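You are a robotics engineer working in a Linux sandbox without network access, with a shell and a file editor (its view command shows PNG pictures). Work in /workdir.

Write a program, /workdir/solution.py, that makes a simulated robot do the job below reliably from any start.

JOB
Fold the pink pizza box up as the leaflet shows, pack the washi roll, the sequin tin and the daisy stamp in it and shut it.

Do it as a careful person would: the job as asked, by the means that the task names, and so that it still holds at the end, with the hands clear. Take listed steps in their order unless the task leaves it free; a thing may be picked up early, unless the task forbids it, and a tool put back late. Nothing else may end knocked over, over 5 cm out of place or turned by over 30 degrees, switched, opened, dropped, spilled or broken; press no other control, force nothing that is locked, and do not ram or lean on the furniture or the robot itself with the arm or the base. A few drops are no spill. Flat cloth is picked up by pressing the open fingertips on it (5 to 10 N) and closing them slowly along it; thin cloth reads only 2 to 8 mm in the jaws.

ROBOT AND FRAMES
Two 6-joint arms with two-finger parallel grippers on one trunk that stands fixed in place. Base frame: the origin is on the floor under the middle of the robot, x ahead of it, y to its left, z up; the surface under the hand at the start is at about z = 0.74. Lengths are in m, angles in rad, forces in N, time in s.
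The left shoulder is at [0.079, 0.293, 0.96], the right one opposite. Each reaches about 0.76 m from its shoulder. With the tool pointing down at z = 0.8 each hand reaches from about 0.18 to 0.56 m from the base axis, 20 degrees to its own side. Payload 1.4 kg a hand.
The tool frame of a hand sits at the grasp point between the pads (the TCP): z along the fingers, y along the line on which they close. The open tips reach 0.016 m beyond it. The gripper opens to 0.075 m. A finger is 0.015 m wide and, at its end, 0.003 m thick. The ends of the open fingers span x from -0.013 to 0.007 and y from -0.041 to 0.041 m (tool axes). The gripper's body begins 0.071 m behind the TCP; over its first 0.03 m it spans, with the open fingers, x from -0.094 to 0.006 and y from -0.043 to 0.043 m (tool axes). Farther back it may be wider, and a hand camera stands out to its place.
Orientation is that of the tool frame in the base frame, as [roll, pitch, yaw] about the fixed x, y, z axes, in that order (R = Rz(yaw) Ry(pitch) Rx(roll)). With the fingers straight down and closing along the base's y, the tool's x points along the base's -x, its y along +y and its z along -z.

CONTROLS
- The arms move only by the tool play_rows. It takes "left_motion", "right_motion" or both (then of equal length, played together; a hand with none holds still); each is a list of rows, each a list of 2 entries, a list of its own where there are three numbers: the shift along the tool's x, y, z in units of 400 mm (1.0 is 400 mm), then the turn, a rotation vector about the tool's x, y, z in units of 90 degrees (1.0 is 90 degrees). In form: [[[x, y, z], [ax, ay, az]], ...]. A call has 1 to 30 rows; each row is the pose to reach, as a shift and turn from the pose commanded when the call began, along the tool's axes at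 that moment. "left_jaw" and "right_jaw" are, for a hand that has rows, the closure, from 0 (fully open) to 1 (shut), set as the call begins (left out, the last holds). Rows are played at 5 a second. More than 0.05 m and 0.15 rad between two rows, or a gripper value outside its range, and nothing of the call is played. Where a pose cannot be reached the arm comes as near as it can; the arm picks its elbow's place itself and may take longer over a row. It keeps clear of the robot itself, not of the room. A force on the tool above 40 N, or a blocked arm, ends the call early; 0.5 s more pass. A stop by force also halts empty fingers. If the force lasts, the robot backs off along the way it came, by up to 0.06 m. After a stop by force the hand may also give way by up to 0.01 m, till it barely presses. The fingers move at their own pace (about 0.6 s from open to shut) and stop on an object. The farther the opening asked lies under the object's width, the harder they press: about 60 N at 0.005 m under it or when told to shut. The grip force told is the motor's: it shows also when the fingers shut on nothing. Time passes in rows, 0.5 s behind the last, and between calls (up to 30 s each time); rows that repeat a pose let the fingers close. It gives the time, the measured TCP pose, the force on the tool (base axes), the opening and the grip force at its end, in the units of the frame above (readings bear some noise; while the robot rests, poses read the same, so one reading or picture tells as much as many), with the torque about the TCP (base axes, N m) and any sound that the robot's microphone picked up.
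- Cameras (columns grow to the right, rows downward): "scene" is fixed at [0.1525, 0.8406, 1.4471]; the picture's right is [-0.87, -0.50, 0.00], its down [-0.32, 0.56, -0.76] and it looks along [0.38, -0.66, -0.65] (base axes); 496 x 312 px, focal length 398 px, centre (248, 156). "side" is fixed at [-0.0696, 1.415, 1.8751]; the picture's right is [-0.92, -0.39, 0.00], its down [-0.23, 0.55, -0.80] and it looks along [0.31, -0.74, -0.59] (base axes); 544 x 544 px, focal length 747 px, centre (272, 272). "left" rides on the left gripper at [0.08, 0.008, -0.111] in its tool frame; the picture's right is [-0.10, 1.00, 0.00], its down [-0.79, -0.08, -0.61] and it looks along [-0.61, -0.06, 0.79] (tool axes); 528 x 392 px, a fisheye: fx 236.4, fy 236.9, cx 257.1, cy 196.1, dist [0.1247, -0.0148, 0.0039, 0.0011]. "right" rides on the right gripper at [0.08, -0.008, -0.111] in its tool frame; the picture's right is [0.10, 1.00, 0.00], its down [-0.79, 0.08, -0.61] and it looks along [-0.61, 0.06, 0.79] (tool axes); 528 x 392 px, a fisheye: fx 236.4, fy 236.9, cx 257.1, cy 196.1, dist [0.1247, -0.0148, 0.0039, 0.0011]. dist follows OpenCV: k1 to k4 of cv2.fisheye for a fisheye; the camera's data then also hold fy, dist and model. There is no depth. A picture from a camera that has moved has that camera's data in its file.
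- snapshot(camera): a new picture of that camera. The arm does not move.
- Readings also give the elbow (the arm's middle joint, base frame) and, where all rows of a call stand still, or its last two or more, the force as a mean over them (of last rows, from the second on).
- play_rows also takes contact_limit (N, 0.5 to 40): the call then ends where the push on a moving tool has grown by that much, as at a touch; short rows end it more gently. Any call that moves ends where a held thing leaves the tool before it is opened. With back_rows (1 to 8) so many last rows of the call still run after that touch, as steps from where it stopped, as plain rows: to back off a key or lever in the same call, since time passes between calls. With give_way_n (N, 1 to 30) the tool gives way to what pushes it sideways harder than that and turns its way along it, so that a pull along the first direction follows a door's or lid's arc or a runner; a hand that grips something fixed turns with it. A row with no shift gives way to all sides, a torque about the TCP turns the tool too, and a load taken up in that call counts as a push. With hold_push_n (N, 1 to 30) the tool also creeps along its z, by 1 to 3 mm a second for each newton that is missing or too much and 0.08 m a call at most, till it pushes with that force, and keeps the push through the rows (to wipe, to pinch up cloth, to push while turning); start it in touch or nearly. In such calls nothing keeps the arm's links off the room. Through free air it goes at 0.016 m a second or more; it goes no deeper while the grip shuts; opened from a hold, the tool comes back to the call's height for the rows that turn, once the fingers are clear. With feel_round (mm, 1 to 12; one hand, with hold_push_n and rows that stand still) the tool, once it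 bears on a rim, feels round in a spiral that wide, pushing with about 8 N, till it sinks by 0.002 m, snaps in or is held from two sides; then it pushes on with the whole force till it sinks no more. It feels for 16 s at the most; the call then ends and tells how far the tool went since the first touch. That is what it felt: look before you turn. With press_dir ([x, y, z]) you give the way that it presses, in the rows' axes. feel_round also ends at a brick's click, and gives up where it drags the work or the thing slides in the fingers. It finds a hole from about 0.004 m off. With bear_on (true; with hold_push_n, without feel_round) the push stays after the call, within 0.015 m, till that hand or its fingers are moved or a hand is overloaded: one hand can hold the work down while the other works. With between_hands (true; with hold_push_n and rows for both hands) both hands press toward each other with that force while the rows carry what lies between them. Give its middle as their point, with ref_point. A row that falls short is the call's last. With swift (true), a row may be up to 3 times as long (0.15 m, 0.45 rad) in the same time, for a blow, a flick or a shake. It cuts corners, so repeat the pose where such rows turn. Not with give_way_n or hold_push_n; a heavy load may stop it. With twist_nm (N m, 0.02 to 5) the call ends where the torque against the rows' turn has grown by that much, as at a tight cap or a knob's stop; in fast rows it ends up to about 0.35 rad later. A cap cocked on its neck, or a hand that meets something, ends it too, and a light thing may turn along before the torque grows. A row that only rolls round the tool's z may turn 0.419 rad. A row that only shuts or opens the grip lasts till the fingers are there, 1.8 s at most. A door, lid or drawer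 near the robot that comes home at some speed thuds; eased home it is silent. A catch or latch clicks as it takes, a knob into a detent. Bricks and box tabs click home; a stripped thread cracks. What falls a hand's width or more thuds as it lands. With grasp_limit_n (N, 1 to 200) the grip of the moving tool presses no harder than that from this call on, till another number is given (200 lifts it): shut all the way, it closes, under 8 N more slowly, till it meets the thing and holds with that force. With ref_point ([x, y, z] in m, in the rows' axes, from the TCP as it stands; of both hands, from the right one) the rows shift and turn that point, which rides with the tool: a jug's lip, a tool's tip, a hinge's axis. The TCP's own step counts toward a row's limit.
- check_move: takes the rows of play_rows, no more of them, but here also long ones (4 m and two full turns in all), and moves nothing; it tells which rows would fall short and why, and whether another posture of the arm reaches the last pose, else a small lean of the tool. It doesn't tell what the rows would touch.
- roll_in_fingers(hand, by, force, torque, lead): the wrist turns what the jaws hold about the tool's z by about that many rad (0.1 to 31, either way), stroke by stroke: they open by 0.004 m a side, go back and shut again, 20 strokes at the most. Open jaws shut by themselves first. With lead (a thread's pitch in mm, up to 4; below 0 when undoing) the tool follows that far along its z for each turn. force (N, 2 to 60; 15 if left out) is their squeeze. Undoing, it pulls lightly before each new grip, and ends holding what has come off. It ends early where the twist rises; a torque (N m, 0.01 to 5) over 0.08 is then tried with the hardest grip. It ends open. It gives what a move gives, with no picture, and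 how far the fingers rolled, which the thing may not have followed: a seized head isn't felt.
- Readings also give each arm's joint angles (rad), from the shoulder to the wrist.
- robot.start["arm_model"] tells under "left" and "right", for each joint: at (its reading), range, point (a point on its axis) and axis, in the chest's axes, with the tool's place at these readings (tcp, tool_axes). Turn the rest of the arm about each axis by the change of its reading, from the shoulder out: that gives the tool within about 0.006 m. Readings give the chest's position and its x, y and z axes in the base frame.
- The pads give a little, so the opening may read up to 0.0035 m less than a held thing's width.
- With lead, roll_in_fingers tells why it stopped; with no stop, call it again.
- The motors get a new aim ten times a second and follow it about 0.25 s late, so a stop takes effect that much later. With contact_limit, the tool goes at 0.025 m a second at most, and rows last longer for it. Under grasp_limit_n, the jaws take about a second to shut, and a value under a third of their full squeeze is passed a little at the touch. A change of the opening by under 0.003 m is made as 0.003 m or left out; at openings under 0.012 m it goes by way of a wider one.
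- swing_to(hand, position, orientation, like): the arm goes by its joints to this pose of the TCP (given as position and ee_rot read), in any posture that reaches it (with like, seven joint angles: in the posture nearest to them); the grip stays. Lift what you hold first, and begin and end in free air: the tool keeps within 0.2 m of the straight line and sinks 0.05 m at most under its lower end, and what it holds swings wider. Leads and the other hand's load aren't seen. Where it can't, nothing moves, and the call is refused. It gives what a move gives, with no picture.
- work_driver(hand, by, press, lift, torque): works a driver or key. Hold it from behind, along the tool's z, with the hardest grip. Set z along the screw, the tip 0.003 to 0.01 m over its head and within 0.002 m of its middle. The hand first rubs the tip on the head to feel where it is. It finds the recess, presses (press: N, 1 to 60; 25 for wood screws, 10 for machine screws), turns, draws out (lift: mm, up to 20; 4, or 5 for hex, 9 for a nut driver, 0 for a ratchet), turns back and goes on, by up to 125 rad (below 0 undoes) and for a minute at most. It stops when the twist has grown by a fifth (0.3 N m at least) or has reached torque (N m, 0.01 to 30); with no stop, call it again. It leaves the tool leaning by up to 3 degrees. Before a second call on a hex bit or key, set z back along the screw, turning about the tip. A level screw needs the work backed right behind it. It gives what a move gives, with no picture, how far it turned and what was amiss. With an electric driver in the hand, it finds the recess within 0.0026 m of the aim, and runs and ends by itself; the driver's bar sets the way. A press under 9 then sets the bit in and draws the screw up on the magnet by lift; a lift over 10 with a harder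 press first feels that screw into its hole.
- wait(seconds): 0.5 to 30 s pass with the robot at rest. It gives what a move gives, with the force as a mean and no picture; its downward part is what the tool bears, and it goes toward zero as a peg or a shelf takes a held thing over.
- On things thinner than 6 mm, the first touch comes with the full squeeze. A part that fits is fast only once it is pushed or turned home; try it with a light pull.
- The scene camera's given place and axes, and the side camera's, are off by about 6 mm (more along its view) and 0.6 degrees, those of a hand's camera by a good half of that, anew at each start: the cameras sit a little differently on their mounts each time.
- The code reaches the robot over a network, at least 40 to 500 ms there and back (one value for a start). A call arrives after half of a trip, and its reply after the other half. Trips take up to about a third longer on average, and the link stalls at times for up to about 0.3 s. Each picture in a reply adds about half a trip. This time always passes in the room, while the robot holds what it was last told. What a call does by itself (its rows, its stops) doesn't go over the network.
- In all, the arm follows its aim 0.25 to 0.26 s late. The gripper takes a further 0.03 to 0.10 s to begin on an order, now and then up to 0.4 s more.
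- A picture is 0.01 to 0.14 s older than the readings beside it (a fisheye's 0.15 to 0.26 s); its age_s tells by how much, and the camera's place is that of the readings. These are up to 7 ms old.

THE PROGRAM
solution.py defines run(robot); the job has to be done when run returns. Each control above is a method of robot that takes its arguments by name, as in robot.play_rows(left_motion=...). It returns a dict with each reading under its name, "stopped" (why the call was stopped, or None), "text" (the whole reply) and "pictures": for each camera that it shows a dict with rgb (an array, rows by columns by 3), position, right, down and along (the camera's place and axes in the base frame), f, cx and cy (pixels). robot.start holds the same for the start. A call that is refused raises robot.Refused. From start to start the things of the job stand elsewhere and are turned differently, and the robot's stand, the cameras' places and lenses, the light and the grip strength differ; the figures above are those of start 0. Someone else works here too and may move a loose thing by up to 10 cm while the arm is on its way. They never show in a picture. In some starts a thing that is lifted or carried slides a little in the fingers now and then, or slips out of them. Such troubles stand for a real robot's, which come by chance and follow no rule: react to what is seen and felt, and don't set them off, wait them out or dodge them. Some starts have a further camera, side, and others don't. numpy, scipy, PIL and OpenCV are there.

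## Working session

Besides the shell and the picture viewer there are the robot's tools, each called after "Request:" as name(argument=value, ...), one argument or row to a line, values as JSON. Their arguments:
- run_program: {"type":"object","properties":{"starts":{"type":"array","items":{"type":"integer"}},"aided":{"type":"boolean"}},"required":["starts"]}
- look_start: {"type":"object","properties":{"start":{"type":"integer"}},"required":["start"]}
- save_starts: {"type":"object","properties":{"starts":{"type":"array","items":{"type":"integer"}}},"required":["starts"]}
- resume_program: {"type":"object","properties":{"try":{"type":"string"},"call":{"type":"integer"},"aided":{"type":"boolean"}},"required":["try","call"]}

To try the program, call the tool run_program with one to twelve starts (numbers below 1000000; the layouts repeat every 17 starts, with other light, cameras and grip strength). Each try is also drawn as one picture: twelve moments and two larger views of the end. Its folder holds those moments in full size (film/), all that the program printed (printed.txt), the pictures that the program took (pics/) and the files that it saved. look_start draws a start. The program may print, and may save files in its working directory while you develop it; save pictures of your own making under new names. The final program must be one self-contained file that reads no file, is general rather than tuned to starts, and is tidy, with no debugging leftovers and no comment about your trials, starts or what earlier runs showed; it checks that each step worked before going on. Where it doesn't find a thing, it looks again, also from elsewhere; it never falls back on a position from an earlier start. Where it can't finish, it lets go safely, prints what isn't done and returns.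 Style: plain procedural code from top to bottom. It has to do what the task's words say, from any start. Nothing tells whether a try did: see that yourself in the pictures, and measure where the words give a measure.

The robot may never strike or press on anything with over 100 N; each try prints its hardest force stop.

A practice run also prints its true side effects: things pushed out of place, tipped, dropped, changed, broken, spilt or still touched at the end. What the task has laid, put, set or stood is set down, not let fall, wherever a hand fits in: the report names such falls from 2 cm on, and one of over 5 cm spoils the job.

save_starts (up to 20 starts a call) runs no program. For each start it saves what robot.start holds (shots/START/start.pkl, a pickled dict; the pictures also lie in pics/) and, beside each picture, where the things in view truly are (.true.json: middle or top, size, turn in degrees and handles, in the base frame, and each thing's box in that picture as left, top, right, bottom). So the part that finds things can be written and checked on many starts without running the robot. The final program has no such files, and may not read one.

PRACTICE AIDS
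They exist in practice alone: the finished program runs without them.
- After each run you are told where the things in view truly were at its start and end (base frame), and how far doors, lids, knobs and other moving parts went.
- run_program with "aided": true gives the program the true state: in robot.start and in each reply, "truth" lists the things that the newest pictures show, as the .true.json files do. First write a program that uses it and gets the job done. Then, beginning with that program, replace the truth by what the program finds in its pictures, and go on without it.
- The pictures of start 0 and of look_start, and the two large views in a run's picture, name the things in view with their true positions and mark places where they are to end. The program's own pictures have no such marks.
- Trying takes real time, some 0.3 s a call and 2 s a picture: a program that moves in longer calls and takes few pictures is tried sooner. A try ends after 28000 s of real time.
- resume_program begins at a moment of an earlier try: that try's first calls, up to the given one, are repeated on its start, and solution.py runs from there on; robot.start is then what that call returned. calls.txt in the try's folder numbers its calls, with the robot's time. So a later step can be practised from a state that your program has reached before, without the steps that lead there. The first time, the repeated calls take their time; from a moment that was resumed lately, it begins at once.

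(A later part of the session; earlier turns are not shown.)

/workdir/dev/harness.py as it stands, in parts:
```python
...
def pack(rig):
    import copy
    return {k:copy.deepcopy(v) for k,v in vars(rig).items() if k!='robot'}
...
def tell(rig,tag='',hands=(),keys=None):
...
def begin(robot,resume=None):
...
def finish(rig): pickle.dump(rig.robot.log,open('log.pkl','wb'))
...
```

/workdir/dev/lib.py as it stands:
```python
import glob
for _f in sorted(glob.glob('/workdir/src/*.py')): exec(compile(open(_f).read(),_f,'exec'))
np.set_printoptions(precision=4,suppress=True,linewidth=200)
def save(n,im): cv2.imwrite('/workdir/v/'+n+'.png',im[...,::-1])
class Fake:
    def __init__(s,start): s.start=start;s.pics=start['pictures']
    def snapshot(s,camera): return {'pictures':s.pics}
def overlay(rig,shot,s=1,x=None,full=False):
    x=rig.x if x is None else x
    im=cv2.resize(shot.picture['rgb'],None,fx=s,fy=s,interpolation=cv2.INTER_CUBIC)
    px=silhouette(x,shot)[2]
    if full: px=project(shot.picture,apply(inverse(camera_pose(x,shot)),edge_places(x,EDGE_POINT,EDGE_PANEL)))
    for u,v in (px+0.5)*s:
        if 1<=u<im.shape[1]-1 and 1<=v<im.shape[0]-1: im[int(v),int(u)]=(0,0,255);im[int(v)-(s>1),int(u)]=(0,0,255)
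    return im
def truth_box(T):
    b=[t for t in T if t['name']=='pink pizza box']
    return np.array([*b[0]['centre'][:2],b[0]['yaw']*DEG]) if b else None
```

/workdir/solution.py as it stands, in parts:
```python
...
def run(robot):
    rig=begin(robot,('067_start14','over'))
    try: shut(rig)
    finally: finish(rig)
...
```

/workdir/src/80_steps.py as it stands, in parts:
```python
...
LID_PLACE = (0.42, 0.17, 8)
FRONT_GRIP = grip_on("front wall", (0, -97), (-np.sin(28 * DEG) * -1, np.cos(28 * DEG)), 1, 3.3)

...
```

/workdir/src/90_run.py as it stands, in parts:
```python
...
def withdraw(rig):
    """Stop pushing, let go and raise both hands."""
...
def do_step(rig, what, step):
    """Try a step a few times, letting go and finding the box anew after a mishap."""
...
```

```bash
cd /workdir && sed -i 's/(-np.sin(28 \* DEG) \* -1, np.cos(28 \* DEG))/(np.sin(28 * DEG), np.cos(28 * DEG))/' src/80_steps.py && cat > dev/full.py <<'E'
import sys,pickle,glob,inspect,io,contextlib,traceback
import lib
from harness import *
import harness
class Spy2(Spy):
    def __getattr__(s,name):
        def f(**kw):
            s.n+=1
            fr=sys._getframe(1);st=[]
            while fr:
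                if '/src/' in fr.f_code.co_filename: st.append((fr.f_code.co_name,fr.f_lineno))
                fr=fr.f_back
            e=dict(n=s.n,name=name,kw=kw,stack=st[::-1],rig=pack(s.rig) if s.rig else None,r={})
            s.log.append(e)
            try: r=getattr(s.r,name)(**kw)
            except s.Refused as x:
                e['refused']=str(x);raise
            if 'truth' in r: s.truth=r['truth']
            s.t=r.get('time',s.t)
            odd=[k+': '+str(r[k])[:150] for k in r if not k.startswith(('left_','right_','chest','left joints','right joints')) and k not in ('time','text','pictures','truth','taken') and r[k] is not None]
            if odd: print('   [%d]'%s.n,odd)
            e['r']={k:v for k,v in r.items() if k!='text'}
            return r
        return f
harness.Spy=Spy2
def dev_run(robot,resume=None,stop=None):
    open('src.py','w').write('\n\n'.join(open(f).read() for f in sorted(glob.glob('/workdir/src/*.py'))))
    out=open('trace.txt','w')
    rig=None
    with contextlib.redirect_stdout(out):
        rig=begin(robot,resume and (resume[0],'%02d'%resume[1]))
        res='all steps done'
        try:
            for k,(what,step) in enumerate(lib.STEPS):
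                if resume and k<=resume[1]: continue
                ok=lib.do_step(rig,what,step)
                tell(rig,f'#{k} {what}:')
                d=pack(rig);d['n']=rig.robot.n;pickle.dump(d,open('mark_%02d.pkl'%k,'wb'))
                if not ok:
                    res='FAILED '+what;lib.withdraw(rig);break
                if stop is not None and k>=stop: break
        except Exception:
            res='CRASH '+traceback.format_exc()[-600:];print(res)
        finally: finish(rig)
    out.close()
    print(res,'| retries:',sum(l.startswith('Tried') for l in open('trace.txt')))
E
cat > dev/use.py <<'E'
import sys,glob,pickle,os
# use.py [RUN STEP] [stop=N]
a=[x for x in sys.argv[1:] if not x.startswith('stop=')];stop=[int(x[5:]) for x in sys.argv[1:] if x.startswith('stop=')]
res=None
if a:
    d=os.path.basename(glob.glob(f'/workdir/runs/{a[0]}*')[0]);res=(d,int(a[1]))
    print(d,pickle.load(open(f'/workdir/runs/{d}/mark_%02d.pkl'%res[1],'rb'))['n'])
open('/workdir/solution.py','w').write(f"import sys; sys.path.insert(0,'/workdir/dev')\nfrom full import dev_run\ndef run(robot):\n    dev_run(robot,{res},{stop[0] if stop else None})\n")
E
cat > dev/tr.py <<'E'
import sys,glob,pickle; sys.path.insert(0,'/workdir/dev')
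from harness import *
# tr.py RUN first last [keys] : per-call trace
d=glob.glob(f'/workdir/runs/{sys.argv[1]}*')[0]
L=pickle.load(open(d+'/log.pkl','rb'));a,b=int(sys.argv[2]),int(sys.argv[3]);keys=sys.argv[4].split(',') if len(sys.argv)>4 else None
truth=[];last=None
for e in L:
    r=e['r'];truth=r.get('truth',truth)
    if 'left_position' in r: last=r
    if not a<=e['n']<=b: continue
    rig=SimpleNamespace(**e['rig']);rig.reply=last or rig.reply
    rig.robot=SimpleNamespace(truth=truth,n=e['n'],t=r.get('time',0))
    st=[s for s in e['stack'] if s[0] not in('do_step','<lambda>','play','follow','<listcomp>')]
    tag=f"{st[0][1]}:"+'>'.join(s[0] for s in st[1:3])+(' '+e['kw']['camera'] if e['name']=='snapshot' else '')
    hands=[h for h in HANDS if h+'_motion' in e['kw']]
    for h in hands:
        if rig.reply[h+'_gripper_force']>5 and rig.reply[h+'_finger_gap']>0.0005: tag+=' gap%.1f'%(rig.reply[h+'_finger_gap']*1e3)
    if r.get('stopped'): tag+=' STOP '+r['stopped'][:60]
    if 'refused' in e: tag+=' REFUSED '+e['refused'][:200]
    tell(rig,tag,hands,keys)
E
python3 dev/use.py
```

```text
(no output)
```

Request:
run_program(
  starts=[0,2],
  aided=true,
)

```text
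start 0: the program ran to its end; ended at 1025 s after 408 calls; force stops 0; side effects: none; picture: runs/070_start0/film.png
truly, at the start (base frame, m): pink pizza box middle [0.422, 0.224, 0.741], turned -38.0 degrees; washi roll middle [0.449, -0.203, 0.752], turned 47.0 degrees; pink pizza box inside top [0.423, 0.225, 0.743], turned -38.0 degrees; sequin tin middle [0.412, -0.137, 0.752], turned 59.0 degrees; daisy stamp middle [0.346, -0.103, 0.753], turned 39.0 degrees; pink pizza box front wall middle [0.364, 0.151, 0.741], turned to -0.0 degrees (shut 90.0, open 0.0); pink pizza box wall top middle [0.347, 0.129, 0.741], turned to -0.0 degrees (shut 90.0, open 0.0); pink pizza box inner wall middle [0.331, 0.108, 0.741], turned to 0.0 degrees (shut 90.0, open 0.0); pink pizza box left front ear middle [0.284, 0.211, 0.741], turned to -0.0 degrees (shut 90.0, open 0.0); pink pizza box left side middle [0.343, 0.286, 0.741], turned to -0.0 degrees (shut 90.0, open 0.0); pink pizza box right front ear middle [0.442, 0.087, 0.741], turned to -0.0 degrees (shut 90.0, open 0.0); pink pizza box right side middle [0.501, 0.162, 0.741], turned to -0.0 degrees (shut 90.0, open 0.0); goods tray middle [0.404, -0.146, 0.746], turned 47.0 degrees; pink pizza box back wall middle [0.479, 0.298, 0.741], turned to -0.0 degrees (shut 90.0, open 0.0); pink pizza box left back ear middle [0.4, 0.359, 0.741], turned to 0.0 degrees (shut 90.0, open 0.0); pink pizza box right back ear middle [0.558, 0.235, 0.741], turned to 0.0 degrees (shut 90.0, open 0.0)
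truly, at the end (base frame, m): pink pizza box middle [0.339, 0.207, 0.742], turned 4.0 degrees; washi roll middle [0.449, -0.203, 0.752], turned 47.0 degrees; pink pizza box inside top [0.339, 0.209, 0.743], turned 4.0 degrees; sequin tin middle [0.412, -0.137, 0.752], turned 59.0 degrees; daisy stamp middle [0.346, -0.103, 0.753], turned 39.0 degrees; pink pizza box right back ear middle [0.383, 0.279, 0.766], turned to 84.3 degrees (shut 90.0, open 0.0); pink pizza box left back ear middle [0.284, 0.271, 0.766], turned to 86.2 degrees (shut 90.0, open 0.0); pink pizza box back wall middle [0.332, 0.3, 0.742], turned to -0.0 degrees (shut 90.0, open 0.0); pink pizza box lid middle [0.325, 0.388, 0.741], turned to 0.0 degrees (shut 90.0, open 0.0); pink pizza box right side middle [0.415, 0.213, 0.766], turned to 88.9 degrees (shut 90.0, open 0.0); pink pizza box right lid wing middle [0.415, 0.398, 0.742], turned to 0.5 degrees (shut 90.0, open 0.0); pink pizza box wall top middle [0.344, 0.142, 0.79], turned to 81.6 degrees (shut 90.0, open 0.0); pink pizza box left side middle [0.262, 0.202, 0.766], turned to 89.0 degrees (shut 90.0, open 0.0); pink pizza box left lid wing middle [0.235, 0.384, 0.742], turned to 0.5 degrees (shut 90.0, open 0.0); goods tray middle [0.404, -0.146, 0.746], turned 47.0 degrees; pink pizza box front wall middle [0.344, 0.138, 0.766], turned to 89.5 degrees (shut 90.0, open 0.0)
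truly, parts that move: pink pizza box front wall turns from 90 (shut) to 0 (open) degrees: -0 at the start, -0.4 to 91.2 on the way, 89.5 at the end; pink pizza box wall top turns from 90 (shut) to 0 (open) degrees: -0 at the start, -0.3 to 98.4 on the way, 81.6 at the end; pink pizza box inner wall turns from 90 (shut) to 0 (open) degrees: 0 at the start, 0 to 111.5 on the way, 97.5 at the end; pink pizza box left front ear turns from 90 (shut) to 0 (open) degrees: -0 at the start, -12.4 to 146 on the way, 89.6 at the end; pink pizza box left side turns from 90 (shut) to 0 (open) degrees: -0 at the start, -0 to 142.3 on the way, 89 at the end; pink pizza box right front ear turns from 90 (shut) to 0 (open) degrees: -0 at the start, -20 to 148.5 on the way, 89.6 at the end; pink pizza box right side turns from 90 (shut) to 0 (open) degrees: -0 at the start, -0 to 143.3 on the way, 88.9 at the end; pink pizza box back wall turns from 90 (shut) to 0 (open) degrees: -0 at the start, -0.9 to 2 on the way, -0 at the end
FAILED roll the inner wall over | retries: 5

start 2: the program ran to its end; ended at 1688 s after 629 calls; force stops 0; side effects: none; picture: runs/070_start2/film.png
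truly, at the start (base frame, m): pink pizza box middle [0.424, 0.111, 0.741], turned 28.0 degrees; washi roll middle [0.486, -0.208, 0.752], turned 128.0 degrees; pink pizza box inside top [0.423, 0.112, 0.743], turned 28.0 degrees; sequin tin middle [0.414, -0.234, 0.752], turned 140.0 degrees; daisy stamp middle [0.37, -0.294, 0.753], turned 120.0 degrees; goods tray middle [0.422, -0.243, 0.746], turned 128.0 degrees; pink pizza box left side middle [0.335, 0.064, 0.741], turned to -0.0 degrees (shut 90.0, open 0.0); pink pizza box left back ear middle [0.292, 0.146, 0.741], turned to 0.0 degrees (shut 90.0, open 0.0); pink pizza box left front ear middle [0.379, -0.02, 0.741], turned to -0.0 degrees (shut 90.0, open 0.0); pink pizza box back wall middle [0.38, 0.193, 0.741], turned to -0.0 degrees (shut 90.0, open 0.0); pink pizza box left lid wing middle [0.258, 0.232, 0.741], turned to 0.0 degrees (shut 90.0, open 0.0); pink pizza box front wall middle [0.467, 0.028, 0.741], turned to -0.0 degrees (shut 90.0, open 0.0); pink pizza box wall top middle [0.48, 0.004, 0.741], turned to -0.0 degrees (shut 90.0, open 0.0); pink pizza box inner wall middle [0.492, -0.02, 0.741], turned to 0.0 degrees (shut 90.0, open 0.0); pink pizza box lid middle [0.339, 0.271, 0.741], turned to 0.0 degrees (shut 90.0, open 0.0); pink pizza box right side middle [0.513, 0.157, 0.741], turned to -0.0 degrees (shut 90.0, open 0.0)
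truly, at the end (base frame, m): pink pizza box middle [0.434, 0.125, 0.741], turned 9.0 degrees; washi roll middle [0.486, -0.208, 0.752], turned 128.0 degrees; pink pizza box inside top [0.434, 0.127, 0.743], turned 9.0 degrees; sequin tin middle [0.414, -0.234, 0.752], turned 140.0 degrees; daisy stamp middle [0.37, -0.294, 0.753], turned 120.0 degrees; pink pizza box lid flap middle [0.426, 0.175, 0.914], turned to 41.2 degrees (shut 90.0, open 0.0); pink pizza box lid middle [0.421, 0.207, 0.841], turned to 53.0 degrees (shut 90.0, open 0.0); pink pizza box left lid wing middle [0.351, 0.177, 0.839], turned to 84.8 degrees (shut 90.0, open 0.0); pink pizza box wall top middle [0.444, 0.06, 0.79], turned to 87.9 degrees (shut 90.0, open 0.0); pink pizza box front wall middle [0.445, 0.057, 0.766], turned to 89.4 degrees (shut 90.0, open 0.0); pink pizza box inner wall middle [0.444, 0.064, 0.766], turned to 91.3 degrees (shut 90.0, open 0.0); pink pizza box left side middle [0.358, 0.113, 0.766], turned to 89.2 degrees (shut 90.0, open 0.0); pink pizza box right lid wing middle [0.497, 0.2, 0.839], turned to 84.8 degrees (shut 90.0, open 0.0); pink pizza box left back ear middle [0.374, 0.183, 0.766], turned to 88.0 degrees (shut 90.0, open 0.0); pink pizza box back wall middle [0.421, 0.208, 0.76], turned to 51.7 degrees (shut 90.0, open 0.0); pink pizza box right back ear middle [0.473, 0.199, 0.766], turned to 87.5 degrees (shut 90.0, open 0.0)
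truly, parts that move: pink pizza box left side turns from 90 (shut) to 0 (open) degrees: -0 at the start, -0 to 141.6 on the way, 89.2 at the end; pink pizza box left back ear turns from 90 (shut) to 0 (open) degrees: 0 at the start, -11.2 to 148.2 on the way, 88 at the end; pink pizza box left front ear turns from 90 (shut) to 0 (open) degrees: -0 at the start, -11 to 148 on the way, 89.6 at the end; pink pizza box back wall turns from 90 (shut) to 0 (open) degrees: -0 at the start, -0.8 to 90.5 on the way, 51.7 at the end; pink pizza box left lid wing turns from 90 (shut) to 0 (open) degrees: 0 at the start, -0.6 to 151.8 on the way, 84.8 at the end; pink pizza box front wall turns from 90 (shut) to 0 (open) degrees: -0 at the start, -0.4 to 91.3 on the way, 89.4 at the end; pink pizza box wall top turns from 90 (shut) to 0 (open) degrees: -0 at the start, -0.3 to 97.5 on the way, 87.9 at the end; pink pizza box inner wall turns from 90 (shut) to 0 (open) degrees: 0 at the start, 0 to 109.2 on the way, 91.3 at the end
FAILED shut the lid | retries: 6
```

```bash
cd /workdir; cut -c1-200 runs/070_start0/trace.txt; echo; cut -c1-200 runs/070_start2/trace.txt
```

```text
[5 4s] #0 find the box:  box 422,224,-38 est+3-6-1
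[25 62s] #1 learn how the arms sit:  box 422,224,-38 est+2-7-1
[90 211s] #2 fold the left side up: Ls=85 Rs=1 Lfe=-1 Lbe=-1 box 345,214,-84 est-1-6-1
Tried to fold the right side up, but it didn't hold.
[151 378s] #3 fold the right side up: Ls=82 Rs=85 Lfe=-1 Rfe=-8 Lbe=-1 Rbe=-8 box 351,215,-89 est-1-6-1
[182 457s] #4 fold the left front ear in: Ls=83 Rs=85 Lfe=87 Rfe=-8 Rbe=-8 box 410,378,-153 est+2-7-0
[202 512s] #5 fold the right front ear in: Ls=83 Rs=85 Lfe=87 Rfe=88 Rbe=-8 box 410,379,-152 est+2-7-0
[232 600s] #6 fold the left back ear in: Ls=85 Rs=85 Lfe=86 Rfe=88 Lbe=87 Rbe=-8 box 365,333,-10 est+2-6-0
[250 652s] #7 fold the right back ear in: Ls=85 Rs=86 Lfe=86 Rfe=88 Lbe=87 Rbe=85 box 363,335,-9 est+2-6+0
[269 709s] #8 fold the front wall up: Ls=84 Rs=86 Lfe=87 Rfe=88 Lbe=87 Rbe=85 fw=48 box 363,335,-9 est+1-6-0
Tried to roll the inner wall over, but it didn't hold.
   [333] ['heard: click, click']
Tried to roll the inner wall over, but it didn't hold.
Tried to roll the inner wall over, but the right arm can't reach [0.341 0.129 0.765].
Tried to roll the inner wall over, but it didn't hold.
[404 1017s] #9 roll the inner wall over: Ls=89 Rs=89 Lbe=86 Rbe=84 fw=90 top=82 box 339,207,4 est+2-5+0

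[5 5s] #0 find the box:  box 424,111,28 est+0+3-0
[25 67s] #1 learn how the arms sit:  box 424,111,28 est-3+3-0
[123 296s] #2 fold the left side up: Ls=84 Rs=1 Lfe=-1 Lbe=-1 box 348,195,-85 est-3+4-0
Tried to fold the right side up, but it didn't hold.
Tried to fold the right side up, but it didn't hold.
[210 538s] #3 fold the right side up: Ls=84 Rs=84 Rfe=-2 Rbe=-2 box 350,210,-91 est-2+4+0
[243 625s] #4 fold the left front ear in: Ls=84 Rs=84 Lfe=87 Rfe=-2 Rbe=-2 box 409,370,-154 est-1+4+0
[263 685s] #5 fold the right front ear in: Ls=84 Rs=85 Lfe=87 Rfe=87 Rbe=-2 box 410,371,-154 est-1+3+0
[293 777s] #6 fold the left back ear in: Ls=85 Rs=84 Lfe=87 Rfe=87 Lbe=88 Rbe=-2 box 372,326,-11 est-1+3+0
[311 832s] #7 fold the right back ear in: Ls=85 Rs=85 Lfe=87 Rfe=87 Lbe=88 Rbe=86 box 371,327,-10 est-2+4+0
[330 893s] #8 fold the front wall up: Ls=84 Rs=85 Lfe=88 Rfe=88 Lbe=88 Rbe=86 fw=50 top=1 box 371,328,-10 est-2+3+0
   [365] ['heard: click, click']
[372 996s] #9 roll the inner wall over: Rs=89 Lfe=90 Lbe=87 Rbe=86 fw=90 top=79 in=100 box 341,185,3 est-2+5-1
[391 1049s] #10 fold the back wall up: Ls=89 Rs=89 Lbe=88 Rbe=88 fw=90 top=79 in=101 bw=42 flap=1 box 471,171,31 est-2+3+0
[412 1120s] #11 fold the left wing in: Ls=89 Rs=89 Lfe=90 Lbe=88 Rbe=88 fw=90 top=78 in=102 bw=43 lid=-1 flap=-1 box 463,185,32 tilt 7 est-3+4+0
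[430 1176s] #12 fold the right wing in: Ls=89 Rs=89 Lfe=90 Lbe=88 Rbe=87 fw=90 top=78 in=102 bw=42 Rw=90 box 404,176,62 est-1+3-1
[447 1226s] #13 fold the flap in: Ls=89 Rs=89 Lfe=90 Lbe=88 Rbe=87 fw=90 top=78 in=102 bw=34 Lw=89 flap=64 box 433,182,8 est+1+0-0
Tried to shut the lid, but the box wasn't where it was looked for.
Tried to shut the lid, but the box wasn't where it was looked for.
Tried to shut the lid, but the box wasn't where it was looked for.
Tried to shut the lid, but it didn't hold.
[625 1668s] #14 shut the lid: Ls=89 Lbe=88 Rbe=88 fw=89 top=88 in=91 bw=52 lid=53 Lw=85 Rw=85 flap=41 box 434,125,9 est-2+7+0
```

```bash
cd /workdir && python3 dev/tr.py 070_start0 91 124 Ls,Rs,Rfe | cut -c1-190; python3 dev/tr.py 070_start0 133 141 Ls,Rs,Rfe | cut -c1-190;  python3 dev/tr.py 070_start2 130 140 Ls,Rs,Rfe | cut -c1-190
```

```text
[91 217s] 53:take_by_side>pinch Ls=85 Rs=1 Rfe=0 box 345,214,-84 est-1-6-1 |l at -87,-4,70.4 err -1.5,-3.5,-2.0 F [-1  0  2]
[92 219s] 53:take_by_side>pinch Ls=85 Rs=1 Rfe=0 box 345,214,-84 est-1-6-1 |l at -81,-4,31.1 err -0.4,-3.5,-1.7 F [-1  0  2]
[93 222s] 53:take_by_side>pinch gap2.2 Ls=83 Rs=1 Rfe=0 box 345,214,-84 est-1-6-1 |l at -79,-3,31.0 err 1.1,-2.8,-1.7 F [-1 -2  4]
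[94 223s] 53:take_by_side>bend gap2.2 Ls=83 Rs=1 Rfe=0 box 353,215,-89 tilt 1 est-9-7+4 |l at -80,11,33.1 err 1.0,-2.7,-1.6 F [-1 -4  1]
[95 226s] 54:travel Ls=83 Rs=1 Rfe=0 box 353,215,-90 tilt 1 est-3-5+0 |r at 130,-4,87.9 err 0.2,-3.9,-2.1 F [-4  3 -1]
[96 228s] 55:bear gap2.2 Ls=83 Rs=1 Rfe=0 box 351,215,-90 est-1-5+0 |l at -79,-2,31.3 err 1.4,-1.8,-3.5 F [-1 -4 16]
[97 0s] 56:look>take right Ls=83 Rs=1 Rfe=0 box 351,215,-90 est-1-5+0
[98 233s] 59:get_under>travel Ls=83 Rs=1 Rfe=0 box 351,215,-90 est-0-5-0 |r at 130,-11,18.3 err 3.0,-1.8,-0.8 F [0 0 2]
[99 235s] 59:get_under>go Ls=83 Rs=1 Rfe=0 box 351,215,-90 est-0-5-0 |r at 130,-13,7.4 err 5.2,-3.5,2.3 F [ 5 -4  9]
[100 236s] 59:get_under>go Ls=83 Rs=1 Rfe=0 box 351,215,-90 est-0-5-0 |r at 115,-10,5.5 err 2.1,-0.6,0.4 F [ 9 -4  5]
[101 243s] 59:get_under Ls=90 Rs=1 Rfe=0 box 350,217,-90 tilt 6 est+1-7-0 |r at 105,-5,22.5 err 2.9,-3.1,-2.8 F [3 0 3]
[102 246s] 63:go Ls=87 Rs=1 Rfe=0 box 350,217,-90 tilt 3 est+1-7-0 |r at 103,1,17.2 err 2.1,0.7,-3.1 F [ 2 -4  2]
[103 249s] 64:let_go>bear gap2.2 Ls=87 Rs=1 Rfe=0 box 350,217,-90 tilt 3 est+1-7-0 |l at -81,-4,31.4 err -0.1,-3.1,-3.3 F [ 0 -3  1]
[104 250s] 64:let_go>set_jaw Ls=84 Rs=1 Rfe=0 box 350,217,-91 tilt 3 est+1-7+1 |l at -81,-4,31.4 err 0.1,-2.8,-3.3 F [ 0 -2  0]
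[105 252s] 64:let_go>go Ls=84 Rs=1 Rfe=0 box 350,217,-91 tilt 3 est+1-7+1 |l at -85,-3,74.4 err 0.2,-1.7,-0.0 F [ 2 -1 -2]
[106 255s] 65:hold_down>travel Ls=84 Rs=1 Rfe=0 box 350,218,-90 tilt 3 est+1-8-0 |l at -23,3,16.1 err 0.5,-2.6,-2.1 F [0 2 2]
[107 257s] 65:hold_down>go Ls=84 Rs=4 Rfe=0 box 350,218,-90 tilt 2 est+1-8-0 |l at -23,2,6.0 err 0.8,-3.7,2.9 F [0 0 8]
[108 259s] 65:hold_down>bear Ls=84 Rs=13 Rfe=0 box 350,218,-90 est+1-8-0 |l at -23,3,4.2 err 1.1,-2.9,1.1 F [-1 -1 22]
[109 262s] 67:sweep Ls=84 Rs=41 Rfe=0 box 350,218,-90 est+1-8-0 |r at 93,-0,35.0 err 7.3,-0.2,-8.1 F [ 5  0 -5]
[110 265s] 67:sweep Ls=84 Rs=49 Rfe=0 box 350,218,-91 est+1-8+1 |r at 79,-3,27.0 err 17.6,-2.6,-20.3 F [11 -4  1]
[111 268s] 67:sweep Ls=84 Rs=52 Rfe=0 box 350,218,-91 est+1-8+1 |r at 67,-5,13.3 err 23.3,-5.3,-26.0 F [11 -4  2]
[112 270s] 67:sweep Ls=84 Rs=53 Rfe=0 box 350,218,-91 est+1-8+1 |r at 65,-6,13.2 err 28.4,-5.9,-19.5 F [15 -4 10]
[113 280s] 68: Ls=84 Rs=53 Rfe=0 box 350,219,-91 est+1-9+1
[114 286s] 69:sweep Ls=84 Rs=42 Rfe=0 box 350,219,-91 est+1-9+1 |r at 90,-4,29.6 err 8.7,-4.4,-13.1 F [-3  4 -4]
[115 287s] 70:lift_off>bear Ls=84 Rs=42 Rfe=0 box 350,219,-91 est+1-9+1 |r at 90,-4,29.7 err 8.8,-4.3,-13.0 F [-3  4 -3]
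[116 288s] 70:lift_off>go Ls=84 Rs=28 Rfe=0 box 350,219,-91 est+1-9+1 |r at 82,3,93.2 err 0.2,3.0,3.2 F [ 0  0 -2]
[117 290s] 71:lift_off>bear Ls=84 Rs=28 Rfe=0 box 350,219,-91 est+1-9+1 |l at -24,2,4.0 err -0.2,-3.6,0.8 F [ 0 -2  8]
[118 293s] 71:lift_off>go Ls=84 Rs=28 Rfe=0 box 350,219,-91 est+1-9+1 |l at -24,4,89.1 err -0.0,-2.1,-0.9 F [-1  0 -2]
[119 296s] 73:look_down>look_from Ls=84 Rs=28 Rfe=0 box 350,219,-91 est+1-9+1 |l at -151,-24,129.2 err -1.1,-3.1,-0.8 F [ 0  4 -1] |r at 182,-22,129.2 err 2.4,-1.3,-0.8 F [ 1  0 -3]
[120 0s] 73:look_down>look_from left Ls=84 Rs=28 Rfe=0 box 350,219,-91 est+1-9+1
[121 0s] 73:look_down>look_from right Ls=84 Rs=28 Rfe=0 box 350,219,-91 est+1-9+1
[122 305s] 53:take_by_side>pinch Ls=84 Rs=28 Rfe=0 box 350,219,-91 est+0-6-0 |l at -86,-3,71.0 err 0.9,-3.1,-1.2 F [0 0 2]
[123 308s] 53:take_by_side>pinch Ls=84 Rs=28 Rfe=0 box 350,219,-91 est+0-6-0 |l at -80,-3,30.9 err 0.9,-3.4,-1.8 F [-1  1  2]
[124 310s] 53:take_by_side>pinch gap2.2 Ls=82 Rs=28 Rfe=0 box 351,218,-90 est-1-5-1 |l at -80,-3,30.7 err 1.0,-3.0,-2.0 F [-1  0  4]
[133 332s] 64:let_go>bear gap2.2 Ls=82 Rs=28 Rfe=0 box 351,214,-89 est+0-6-1 |l at -81,-4,31.0 err 2.4,-2.8,-3.7 F [-1  0 -2]
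[134 333s] 64:let_go>set_jaw Ls=82 Rs=28 Rfe=0 box 351,214,-89 est+0-6-1 |l at -81,-5,31.4 err 2.3,-3.5,-3.3 F [-1  0 -2]
[135 335s] 64:let_go>go Ls=82 Rs=28 Rfe=0 box 351,214,-89 est+0-6-1 |l at -89,-2,74.7 err -0.0,-0.9,0.4 F [ 0  0 -2]
[136 338s] 65:hold_down>travel Ls=82 Rs=28 Rfe=0 box 351,214,-89 est+0-6-1 |l at -22,1,15.1 err 1.2,-4.8,-3.1 F [1 1 1]
[137 339s] 65:hold_down>go Ls=82 Rs=28 Rfe=0 box 351,214,-89 est+0-6-1 |l at -22,1,4.4 err 1.3,-4.6,1.2 F [0 1 5]
[138 342s] 65:hold_down>bear Ls=82 Rs=28 Rfe=0 box 351,214,-89 est+0-6-1 |l at -22,2,4.3 err 1.7,-3.9,1.1 F [ 0  0 22]
[139 344s] 67:sweep Ls=82 Rs=52 Rfe=0 box 351,214,-89 est+0-6-1 |r at 89,1,37.7 err 2.9,1.1,-5.4 F [ 5  0 -5]
[140 347s] 67:sweep Ls=82 Rs=99 Rfe=0 box 351,214,-89 est+0-6-1 |r at 64,0,43.8 err 2.9,0.5,-3.6 F [ 8 -3  2]
[141 350s] 67:sweep Ls=82 Rs=134 Rfe=-0 box 351,215,-89 est+0-7-1 |r at 44,-1,37.4 err 1.0,-1.0,-1.9 F [ 7 -3  4]
[130 0s] 56:look>take right Ls=89 Rs=1 Rfe=1 box 352,206,-90 est-2+4+0
[131 319s] 59:get_under>travel Ls=89 Rs=1 Rfe=1 box 352,206,-90 est-4+5-0 |r at 128,-10,17.3 err 0.9,-1.0,-1.9 F [0 1 2]
[132 321s] 59:get_under>go Ls=89 Rs=1 Rfe=1 box 352,206,-90 est-4+5-0 |r at 128,-13,6.3 err 3.3,-3.1,1.2 F [ 3 -2 10]
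[133 323s] 59:get_under>go Ls=89 Rs=1 Rfe=1 box 352,206,-90 est-4+5-0 |r at 115,-11,5.1 err 2.6,-1.2,-0.0 F [ 7 -3  4]
[134 330s] 59:get_under Ls=95 Rs=1 Rfe=1 box 350,215,-91 tilt 4 est-2-4+1 |r at 104,-6,20.3 err 1.5,-3.9,-5.0 F [ 4 -1  3]
[135 333s] 63:go Ls=94 Rs=1 Rfe=1 box 350,215,-91 tilt 3 est-2-4+1 |r at 102,2,17.3 err 0.6,1.7,-2.9 F [ 1 -4  2]
[136 335s] 64:let_go>bear gap2.1 Ls=93 Rs=1 Rfe=1 box 350,215,-91 tilt 3 est-2-4+1 |l at -83,-2,32.8 err -6.9,-3.2,-2.1 F [-1 -3  1]
[137 337s] 64:let_go>set_jaw Ls=84 Rs=1 Rfe=1 box 350,215,-91 tilt 3 est-2-4+1 |l at -79,-1,32.9 err -3.1,-2.4,-2.0 F [ 0 -1  0]
[138 339s] 64:let_go>go Ls=84 Rs=1 Rfe=1 box 350,215,-91 tilt 3 est-2-4+1 |l at -79,-1,76.3 err -2.6,-2.6,1.5 F [ 0  1 -3]
[139 342s] 65:hold_down>travel Ls=84 Rs=1 Rfe=1 box 351,215,-91 tilt 3 est-3-4+1 |l at -25,4,18.6 err -1.0,-1.6,0.5 F [-1  0  2]
[140 344s] 65:hold_down>go Ls=84 Rs=2 Rfe=1 box 351,215,-91 tilt 2 est-3-4+1 |l at -24,4,6.2 err -0.3,-1.8,3.1 F [0 1 6]
```

```bash
cd /workdir && python3 dev/tr.py 070_start0 277 306 Ls,fw,top,in | cut -c1-190; echo; python3 dev/tr.py 070_start2 343 366 Ls,fw,top,in | cut -c1-190
```

```text
[277 733s] 123:let_go>go Ls=84 fw=48 top=1 in=1 box 337,183,4 est+3-8-1 |l at -85,0,74.3 err -0.6,0.5,-0.5 F [ 0  1 -2]
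[278 739s] 124:look_from>travel fw=48 top=1 in=1 box 337,183,4 est+3-8-1 |l at 25,143,148.5 err -2.5,-0.6,-1.5 F [-5  0 -1] |r at -23,-205,147.7 err -2.4,-0.7,-2.3 F [-4 -3 -2]
[279 0s] 124:look_from>look left fw=48 top=1 in=1 box 337,183,4 est+3-8-1
[280 0s] 124:look_from>look right fw=48 top=1 in=1 box 337,183,4 est+3-8-1
[281 744s] 126:hold_down>travel Ls=84 top=1 in=1 box 337,183,4 est+1-6-1 |l at 4,101,15.1 err -2.3,-3.1,-2.9 F [0 2 2]
[282 746s] 126:hold_down>go Ls=84 top=1 in=1 box 337,183,4 est+1-6-1 |l at 2,102,5.2 err -4.0,-2.7,2.2 F [0 0 7]
[283 748s] 126:hold_down>bear Ls=84 top=1 in=1 box 337,183,4 est+1-6-1 |l at 2,102,4.9 err -3.8,-2.5,1.9 F [ 1  1 21]
[284 752s] 136:travel Ls=84 fw=48 top=1 in=1 box 337,183,4 est+1-6-1 |r at -2,-180,52.3 err -2.4,-1.3,-3.7 F [0 0 2]
[285 753s] 137:go fw=52 top=1 in=1 box 337,183,4 est+1-6-1 |r at -3,-150,53.2 err -2.7,-1.2,-2.8 F [-4 -4  2]
[286 756s] 140: fw=88 top=2 in=2 box 337,183,4 tilt 2 est+1-6-1 |r at -2,-94,78.0 err -1.8,-2.2,-2.2 F [-3 -6  1]
[287 758s] 140: Ls=84 fw=91 top=22 in=12 box 337,183,4 est+1-6-1 |r at -2,-78,71.2 err -2.0,-5.9,-6.4 F [-2 -8  3]
[288 761s] 140: Ls=84 fw=91 top=62 in=12 box 337,183,4 est+1-6-1 |r at -2,-64,56.9 err -2.0,-6.6,-8.9 F [-1 -7  4]
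[289 763s] 140: Ls=86 fw=91 top=70 in=23 box 337,183,4 est+1-6-1 |r at -2,-63,51.5 err -2.1,-10.2,-4.8 F [-2 -5  6]
[290 766s] 140: Ls=91 fw=91 top=98 in=28 box 337,183,4 est+1-6-1 |r at -2,-67,38.0 err -2.5,-15.7,-6.9 F [-3 -3  6]
[291 768s] 140: Ls=91 fw=90 top=98 in=58 box 337,183,4 est+1-6-1 |r at -3,-71,18.3 err -3.0,-11.5,-6.8 F [-3 -3  3]
[292 770s] 142:go Ls=90 fw=89 top=96 in=49 box 337,183,4 est+1-6-1 |r at -2,-58,22.8 err -2.2,-2.6,-1.2 F [-2 -3  1]
[293 772s] 143:lift_off>bear Ls=90 fw=89 top=96 in=49 box 337,183,4 est+1-6-1 |l at 2,102,4.9 err -3.9,-2.7,1.9 F [-1 -1  8]
[294 775s] 143:lift_off>go Ls=90 fw=89 top=96 in=49 box 337,183,4 est+1-6-1 |l at 4,102,88.5 err -1.9,-2.3,-1.5 F [ 0  0 -2]
[295 777s] 152:set_jaw gap8.3 Ls=88 fw=90 top=70 in=110 box 339,200,4 est-1-23-1 |r at -1,-52,24.7 err -0.7,3.7,0.7 F [ 0 -2  0]
[296 780s] 148:set_jaw Ls=88 fw=90 top=71 in=104 box 339,200,4 est-1-23-1 |r at 0,-52,24.4 err 0.1,3.5,0.4 F [-4 -4  1]
[297 781s] 150:go gap12.2 Ls=88 fw=90 top=71 in=104 box 339,200,4 est-1-23-1 |r at 0,-52,20.9 err 0.4,4.1,0.9 F [2 3 9]
[298 783s] 152:set_jaw gap8.6 Ls=88 fw=90 top=68 in=112 box 339,201,3 est-1-24-0 |r at 0,-52,19.3 err 0.5,4.0,-0.7 F [4 4 8]
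[299 785s] 148:set_jaw Ls=88 fw=90 top=71 in=104 box 339,198,3 est-1-21-0 |r at -1,-52,15.9 err -0.6,3.1,-4.1 F [ 0 -1  4]
[300 787s] 150:go Ls=88 fw=90 top=71 in=104 box 339,198,3 est-1-21-0 |r at -1,-53,14.4 err -0.7,3.0,-1.6 F [ 0 -1  5]
[301 789s] 152:set_jaw gap8.6 Ls=88 fw=90 top=70 in=110 box 339,199,3 est-1-22-0 |r at -0,-53,13.6 err -0.4,2.6,-2.4 F [1 3 7]
[302 791s] 148:set_jaw Ls=88 fw=90 top=70 in=107 box 339,194,3 est-1-17-0 |r at -3,-57,7.0 err -3.4,-1.5,-9.0 F [1 1 4]
[303 792s] 150:go Ls=88 fw=90 top=70 in=107 box 339,194,3 est-1-17-0 |r at -4,-57,6.7 err -3.9,-1.2,-5.3 F [ 0 -1  4]
[304 794s] 152:set_jaw gap8.3 Ls=88 fw=90 top=73 in=107 box 339,194,3 est-1-17-0 |r at -3,-58,7.0 err -3.3,-2.0,-5.0 F [-3 -5  6]
[305 796s] 154:bear gap8.3 Ls=88 fw=90 top=73 in=107 box 339,194,3 est-1-17-0 |r at -4,-58,6.6 err -3.8,-2.2,-5.4 F [-1 -1  4]
[306 798s] 155:set_jaw Ls=88 fw=90 top=75 in=104 box 339,199,3 est-1-22-0 |r at -4,-64,7.2 err -3.9,-8.7,-4.8 F [ 0 -1  3]

[343 933s] 126:hold_down>go Ls=85 top=1 in=1 box 340,174,3 est-2+4-0 |l at 2,103,4.2 err -3.5,-1.1,1.2 F [0 1 3]
[344 935s] 126:hold_down>bear Ls=85 top=1 in=1 box 340,174,3 est-2+4-0 |l at 3,103,3.9 err -3.2,-1.3,0.9 F [ 0  3 19]
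[345 939s] 136:travel Ls=85 fw=50 top=1 in=1 box 340,174,3 est-2+4-0 |r at -3,-180,53.2 err -2.5,-2.1,-3.1 F [-1  0  2]
[346 941s] 137:go fw=51 top=1 in=1 box 340,174,3 est-2+4-0 |r at 0,-151,53.8 err 0.1,-2.3,-2.4 F [-3 -3  1]
[347 944s] 140: fw=88 top=3 in=2 box 340,175,3 tilt 2 est-2+3-0 |r at -0,-93,78.3 err -0.2,-2.0,-1.9 F [-3 -4  1]
[348 946s] 140: fw=91 top=22 in=12 box 340,174,3 est-2+4-0 |r at -0,-76,71.3 err -0.2,-3.8,-6.3 F [-3 -8  2]
[349 949s] 140: Ls=84 fw=91 top=61 in=12 box 340,174,3 est-2+4-0 |r at 0,-61,56.9 err 0.3,-3.7,-8.8 F [-3 -6  4]
[350 952s] 140: Ls=86 fw=91 top=69 in=24 box 340,175,3 est-2+3-0 |r at 0,-58,51.1 err 0.3,-6.4,-5.0 F [-2 -5  6]
[351 954s] 140: Ls=90 fw=88 top=98 in=33 box 340,174,3 est-2+4-0 |r at -0,-65,36.2 err -0.2,-13.9,-8.6 F [-3 -3  5]
[352 957s] 140: Ls=90 fw=89 top=97 in=62 box 340,174,3 est-2+4-0 |r at -0,-71,16.4 err -0.4,-10.7,-8.5 F [-2 -2  4]
[353 959s] 142:go Ls=90 fw=88 top=96 in=51 box 340,174,3 est-2+4-0 |r at -1,-59,18.9 err -0.7,-3.0,-5.1 F [-4 -7  0]
[354 961s] 143:lift_off>bear Ls=90 fw=88 top=96 in=51 box 340,174,3 est-2+4-0 |l at 2,103,4.0 err -3.8,-1.0,1.0 F [-1  0  7]
[355 964s] 143:lift_off>go Ls=90 fw=88 top=96 in=51 box 340,174,3 est-2+4-0 |l at 2,103,89.5 err -3.9,-1.5,-0.5 F [ 0  0 -3]
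[356 966s] 152:set_jaw gap8.6 Ls=88 fw=90 top=71 in=109 box 340,188,3 est-2-10-0 |r at -0,-55,21.7 err -0.2,0.5,-2.3 F [-2 -4  1]
[357 969s] 148:set_jaw Ls=88 fw=89 top=73 in=100 box 340,187,3 est-2-9-0 |r at 0,-55,22.2 err 0.3,0.8,-1.8 F [ 0 -1  0]
[358 970s] 150:go gap13.7 Ls=88 fw=89 top=73 in=100 box 340,187,3 est-2-9-0 |r at -1,-53,20.7 err -0.6,2.2,0.7 F [1 2 7]
[359 973s] 152:set_jaw gap8.6 Ls=88 fw=90 top=73 in=107 box 341,188,3 est-3-10-0 |r at -0,-54,20.2 err -0.2,2.0,0.2 F [2 2 8]
[360 975s] 148:set_jaw Ls=89 fw=90 top=77 in=102 box 341,181,3 est-3-3-0 |r at -5,-61,6.4 err -5.1,-5.2,-13.6 F [-1  0  4]
[361 976s] 150:go Ls=89 fw=90 top=77 in=102 box 341,181,3 est-3-3-0 |r at -5,-61,6.1 err -4.8,-5.3,-9.9 F [ 0 -1  3]
[362 979s] 152:set_jaw gap8.6 Ls=89 fw=90 top=78 in=102 box 341,182,3 est-3-4-0 |r at -4,-61,6.1 err -3.9,-5.3,-9.9 F [-1 -4  5]
[363 981s] 148:set_jaw Ls=89 fw=90 top=78 in=101 box 341,182,3 est-3-4-0 |r at -3,-61,7.3 err -3.3,-5.6,-8.7 F [0 0 1]
[364 983s] 150:go Ls=89 fw=90 top=78 in=101 box 341,182,3 est-3-4-0 |r at -4,-61,6.0 err -4.2,-5.1,-6.0 F [-1 -1  4]
[365 985s] 152:set_jaw gap8.6 Ls=89 fw=90 top=80 in=101 box 341,182,3 est-3-4-0 |r at -4,-60,6.4 err -3.5,-4.5,-5.6 F [-2 -2  7]
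[366 986s] 154:bear gap8.6 Ls=89 fw=90 top=80 in=101 box 341,182,3 est-3-4-0 |r at -4,-60,5.6 err -4.3,-4.8,-6.4 F [-1 -3  2]
```

```bash
cd /workdir && python3 dev/tr.py 070_start2 448 492 bw,lid,flap,Lw,Rw | cut -c1-210
```

```text
[448 1232s] 244:set_box_down>bend gap8.7 bw=34 Lw=89 flap=64 box 424,171,8 est+10+11-0 |r at -13,-73,28.6 err 2.6,2.5,-0.6 F [6 5 0]
[449 1233s] 244:set_box_down>let_go gap8.7 bw=34 Lw=89 flap=64 box 424,171,8 est-4-1+0 |r at 3,-63,28.6 err 2.6,2.5,-0.6 F [6 5 0]
[450 1235s] 244:set_box_down>let_go bw=34 Lw=89 flap=64 box 424,171,8 est-4-1+0 |r at 1,-65,26.4 err 0.5,1.0,-2.8 F [ 5  5 -1]
[451 1237s] 244:set_box_down>let_go bw=34 Lw=89 flap=64 box 424,171,8 est-4-1+0 |r at -18,-64,61.5 err 0.4,1.3,-3.0 F [ 5  5 -1]
[452 1240s] 244:set_box_down>travel lid=0 Lw=89 Rw=90 flap=64 box 424,171,8 est-4-1+0 |r at -84,-160,157.9 err -0.4,-0.4,-2.1 F [5 2 0]
[453 0s] 244:set_box_down>look left lid=0 Lw=89 Rw=90 flap=64 box 424,171,8 est-4-1+0
[454 0s] 244:set_box_down>look right bw=34 lid=0 Lw=89 Rw=90 flap=64 box 424,171,8 est-4-1+0
[455 1248s] 254:travel bw=34 lid=0 Lw=89 flap=64 box 424,171,8 est+1+1-0 |r at 2,-63,59.3 err 2.1,-1.2,-2.7 F [1 1 2]
[456 1250s] 255:go bw=34 lid=0 Lw=89 flap=64 box 424,172,8 est+1+0-0 |r at 2,-62,54.0 err 2.3,-0.3,3.0 F [ 0 -2  3]
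[457 1252s] 256:bear bw=34 lid=0 Lw=89 flap=64 box 424,172,8 est+1+0-0 |r at 2,-61,55.7 err 1.8,1.3,4.7 F [1 0 9]
[458 1253s] 257:bear bw=34 lid=0 Lw=89 flap=64 box 424,172,8 est+1+0-0 |r at -0,-57,57.3 err -0.1,4.9,6.3 F [ 3 -2 17]
[459 1258s] 260:travel lid=0 Lw=89 Rw=90 flap=64 box 424,172,8 est+1+0-0 |l at 1,265,61.6 err -4.8,0.3,-0.6 F [1 1 1]
[460 1261s] 261:go bw=34 lid=0 Lw=89 Rw=90 flap=64 box 424,172,8 est+1+0-0 |l at -2,211,66.4 err -2.5,-0.3,-1.5 F [ 3  2 -1]
[461 1266s] 264:sweep bw=90 lid=6 Lw=89 Rw=90 flap=64 box 424,172,8 est+1+0-0 |l at -0,71,118.0 err -0.5,0.2,-1.2 F [5 4 0]
[462 1268s] 264:sweep bw=90 lid=34 Lw=89 Rw=90 flap=64 box 424,172,8 est+1+0-0 |l at -1,40,101.5 err -1.3,-2.5,4.0 F [0 2 4]
[463 1271s] 264:sweep bw=90 lid=57 Lw=89 Rw=90 flap=64 box 424,172,8 est+1+0-0 |l at -1,26,84.4 err -1.3,-4.5,4.0 F [3 1 2]
[464 1272s] 265:insist>bear bw=90 lid=58 Lw=89 Rw=90 flap=64 box 424,172,8 est+1+0-0 |l at -1,28,81.9 err -0.9,-1.8,1.6 F [3 0 1]
[465 1274s] 268:bear bw=90 lid=58 Lw=89 Rw=90 flap=64 box 424,172,8 est+1+0-0 |r at 2,-60,55.0 err 2.1,1.9,4.0 F [-3 -1 10]
[466 1275s] 269:bear bw=90 lid=58 Lw=89 Rw=90 flap=64 box 424,172,8 est+1+0-0 |r at 1,-61,53.9 err 1.3,0.9,2.9 F [-8 -4  3]
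[467 1279s] 270:go bw=90 lid=58 Lw=89 Rw=90 flap=64 box 424,172,8 est+1+0-0 |r at -1,-70,118.8 err -1.0,-1.5,-3.2 F [-6 -2  0]
[468 1281s] 271:go bw=90 lid=58 Lw=89 Rw=90 flap=64 box 424,172,8 est+1+0-0 |r at 1,-68,103.0 err 0.6,-1.9,-3.0 F [ 0 -1  2]
[469 1284s] 272:go bw=90 lid=56 Lw=89 Rw=90 flap=66 box 424,172,8 est+1+0-0 |l at -4,63,59.8 err -3.6,2.0,1.8 F [-1  1  3]
[470 1285s] 274:bear bw=90 lid=56 Lw=89 Rw=90 flap=66 box 424,172,8 est+1+0-0 |l at -4,63,59.7 err -3.6,1.6,1.7 F [-4  0  6]
[471 1287s] 279: bw=90 lid=57 Lw=89 Rw=90 flap=75 box 424,172,8 est+1+0-0 |l at -4,63,59.6 err -3.6,1.6,1.6 F [-1  2  5] |r at 1,-65,94.8 err 0.8,-0.9,-1.2 F [ 0 -1  2]
[472 1288s] 279: bw=90 lid=59 Lw=89 Rw=90 flap=86 box 424,171,7 est+1+1+1 |l at -4,61,59.1 err -3.5,0.4,1.1 F [-1  3  6] |r at -0,-62,86.0 err -0.4,-0.8,-2.0 F [ 1 -2  2]
[473 1290s] 279: bw=90 lid=60 Lw=89 Rw=90 flap=102 box 424,171,7 est+1+1+1 |l at -4,61,58.8 err -3.7,0.1,0.8 F [-2  3  6] |r at -1,-55,77.6 err -1.4,1.3,-3.4 F [-6 -5  1]
[474 1292s] 279: bw=90 lid=58 Lw=89 Rw=90 flap=105 box 424,170,8 est+1+2-0 |l at -3,60,59.3 err -3.4,-0.6,1.3 F [0 4 8] |r at -2,-50,72.2 err -2.1,2.2,-2.8 F [-7 -4  1]
[475 1294s] 279: bw=90 lid=59 Lw=89 Rw=90 flap=96 box 424,170,8 est+1+2-0 |l at -4,60,59.4 err -3.5,-1.2,1.4 F [ 0  4 10] |r at -2,-48,63.0 err -1.7,4.9,-1.0 F [-1 -2  2]
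[476 1296s] 279: bw=90 lid=64 Lw=89 Rw=90 flap=98 box 424,170,8 est+1+2-0 |l at -3,59,58.7 err -3.3,-2.1,0.7 F [ 1  3 13] |r at -1,-50,50.2 err -1.3,4.4,-2.8 F [-1 -1  1]
[477 1298s] 281: bw=89 lid=82 Lw=89 Rw=90 flap=58 box 424,170,8 est+1+2-0 |l at -3,58,56.3 err -3.0,-2.8,-1.7 F [ 0  0 11] |r at 1,-86,65.4 err 1.2,-1.3,-4.6 F [ 6  3 -2]
[478 1300s] 283:go bw=90 lid=82 Lw=89 Rw=90 flap=57 box 424,170,8 est+1+2-0 |r at -1,-37,99.1 err -0.5,3.5,-0.9 F [-8 -5  0]
[479 1304s] 284:go bw=90 lid=88 Lw=89 Rw=90 flap=13 box 424,170,8 est+1+2-0 |r at -5,-44,57.5 err -4.9,1.2,6.5 F [4 1 9]
[480 1305s] 285:bear bw=90 lid=88 Lw=89 Rw=90 flap=13 box 424,170,8 est+1+2-0 |r at -5,-43,57.8 err -5.4,1.9,6.8 F [-4 -2  9]
[481 1314s] 286: bw=90 lid=88 Lw=89 Rw=90 flap=12 box 424,170,8 est+1+2-0
[482 1316s] 287:lift_off>bear bw=90 lid=88 Lw=89 Rw=90 flap=12 box 424,170,8 est+1+2-0 |l at -4,59,54.1 err -3.8,-1.9,-3.9 F [1 0 4]
[483 1319s] 287:lift_off>go bw=90 lid=88 Lw=89 Rw=90 flap=12 box 424,170,8 est+1+2-0 |l at -3,59,150.1 err -3.3,-1.9,0.1 F [-1  0 -3]
[484 1320s] 288:lift_off>bear bw=90 lid=88 Lw=89 Rw=90 flap=12 box 424,170,8 est+1+2-0 |r at -5,-45,56.3 err -5.0,0.5,5.3 F [-6 -4  5]
[485 1323s] 288:lift_off>go bw=83 lid=65 Lw=89 Rw=90 flap=32 box 427,156,8 est-2+16-0 |r at -13,-54,121.7 err -2.8,-3.2,-9.8 F [-3 -2  0]
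[486 1327s] 290:look_from>travel lid=52 Lw=89 Rw=90 flap=42 box 332,51,25 est+93+121-17 |l at -71,201,130.2 err -1.8,1.6,0.2 F [ 0 -1  2] |r at -121,-188,126.3 err 0.3,-0.3,-3.7 F [1 1 2]
[487 0s] 290:look_from>look left lid=52 Lw=89 Rw=90 flap=42 box 332,51,25 est+93+121-17
[488 0s] 290:look_from>look right lid=52 Lw=89 Rw=90 flap=42 box 332,51,25 est+93+121-17
[489 0s] 290:look_from>look scene lid=52 Lw=89 Rw=90 flap=42 box 332,51,25 est+93+121-17
[490 0s] 290:look_from>look side lid=52 Lw=89 Rw=90 flap=42 box 332,51,25 est+93+121-17
[491 0s] 28:set_jaw REFUSED -0.15999999999999992 is not a number from 0 to 1 lid=52 Lw=89 Rw=90 flap=42 box 332,51,25 est+1+5+2 |l at 134,275,130.2 err 0.0,0.0,0.0 F [ 0 -1  2]
[492 1342s] 31:go lid=52 Lw=89 Rw=90 flap=42 box 332,51,25 est+1+5+2 |l at 130,277,209.8 err -2.5,2.5,-0.2 F [ 0 -1 -2]
```

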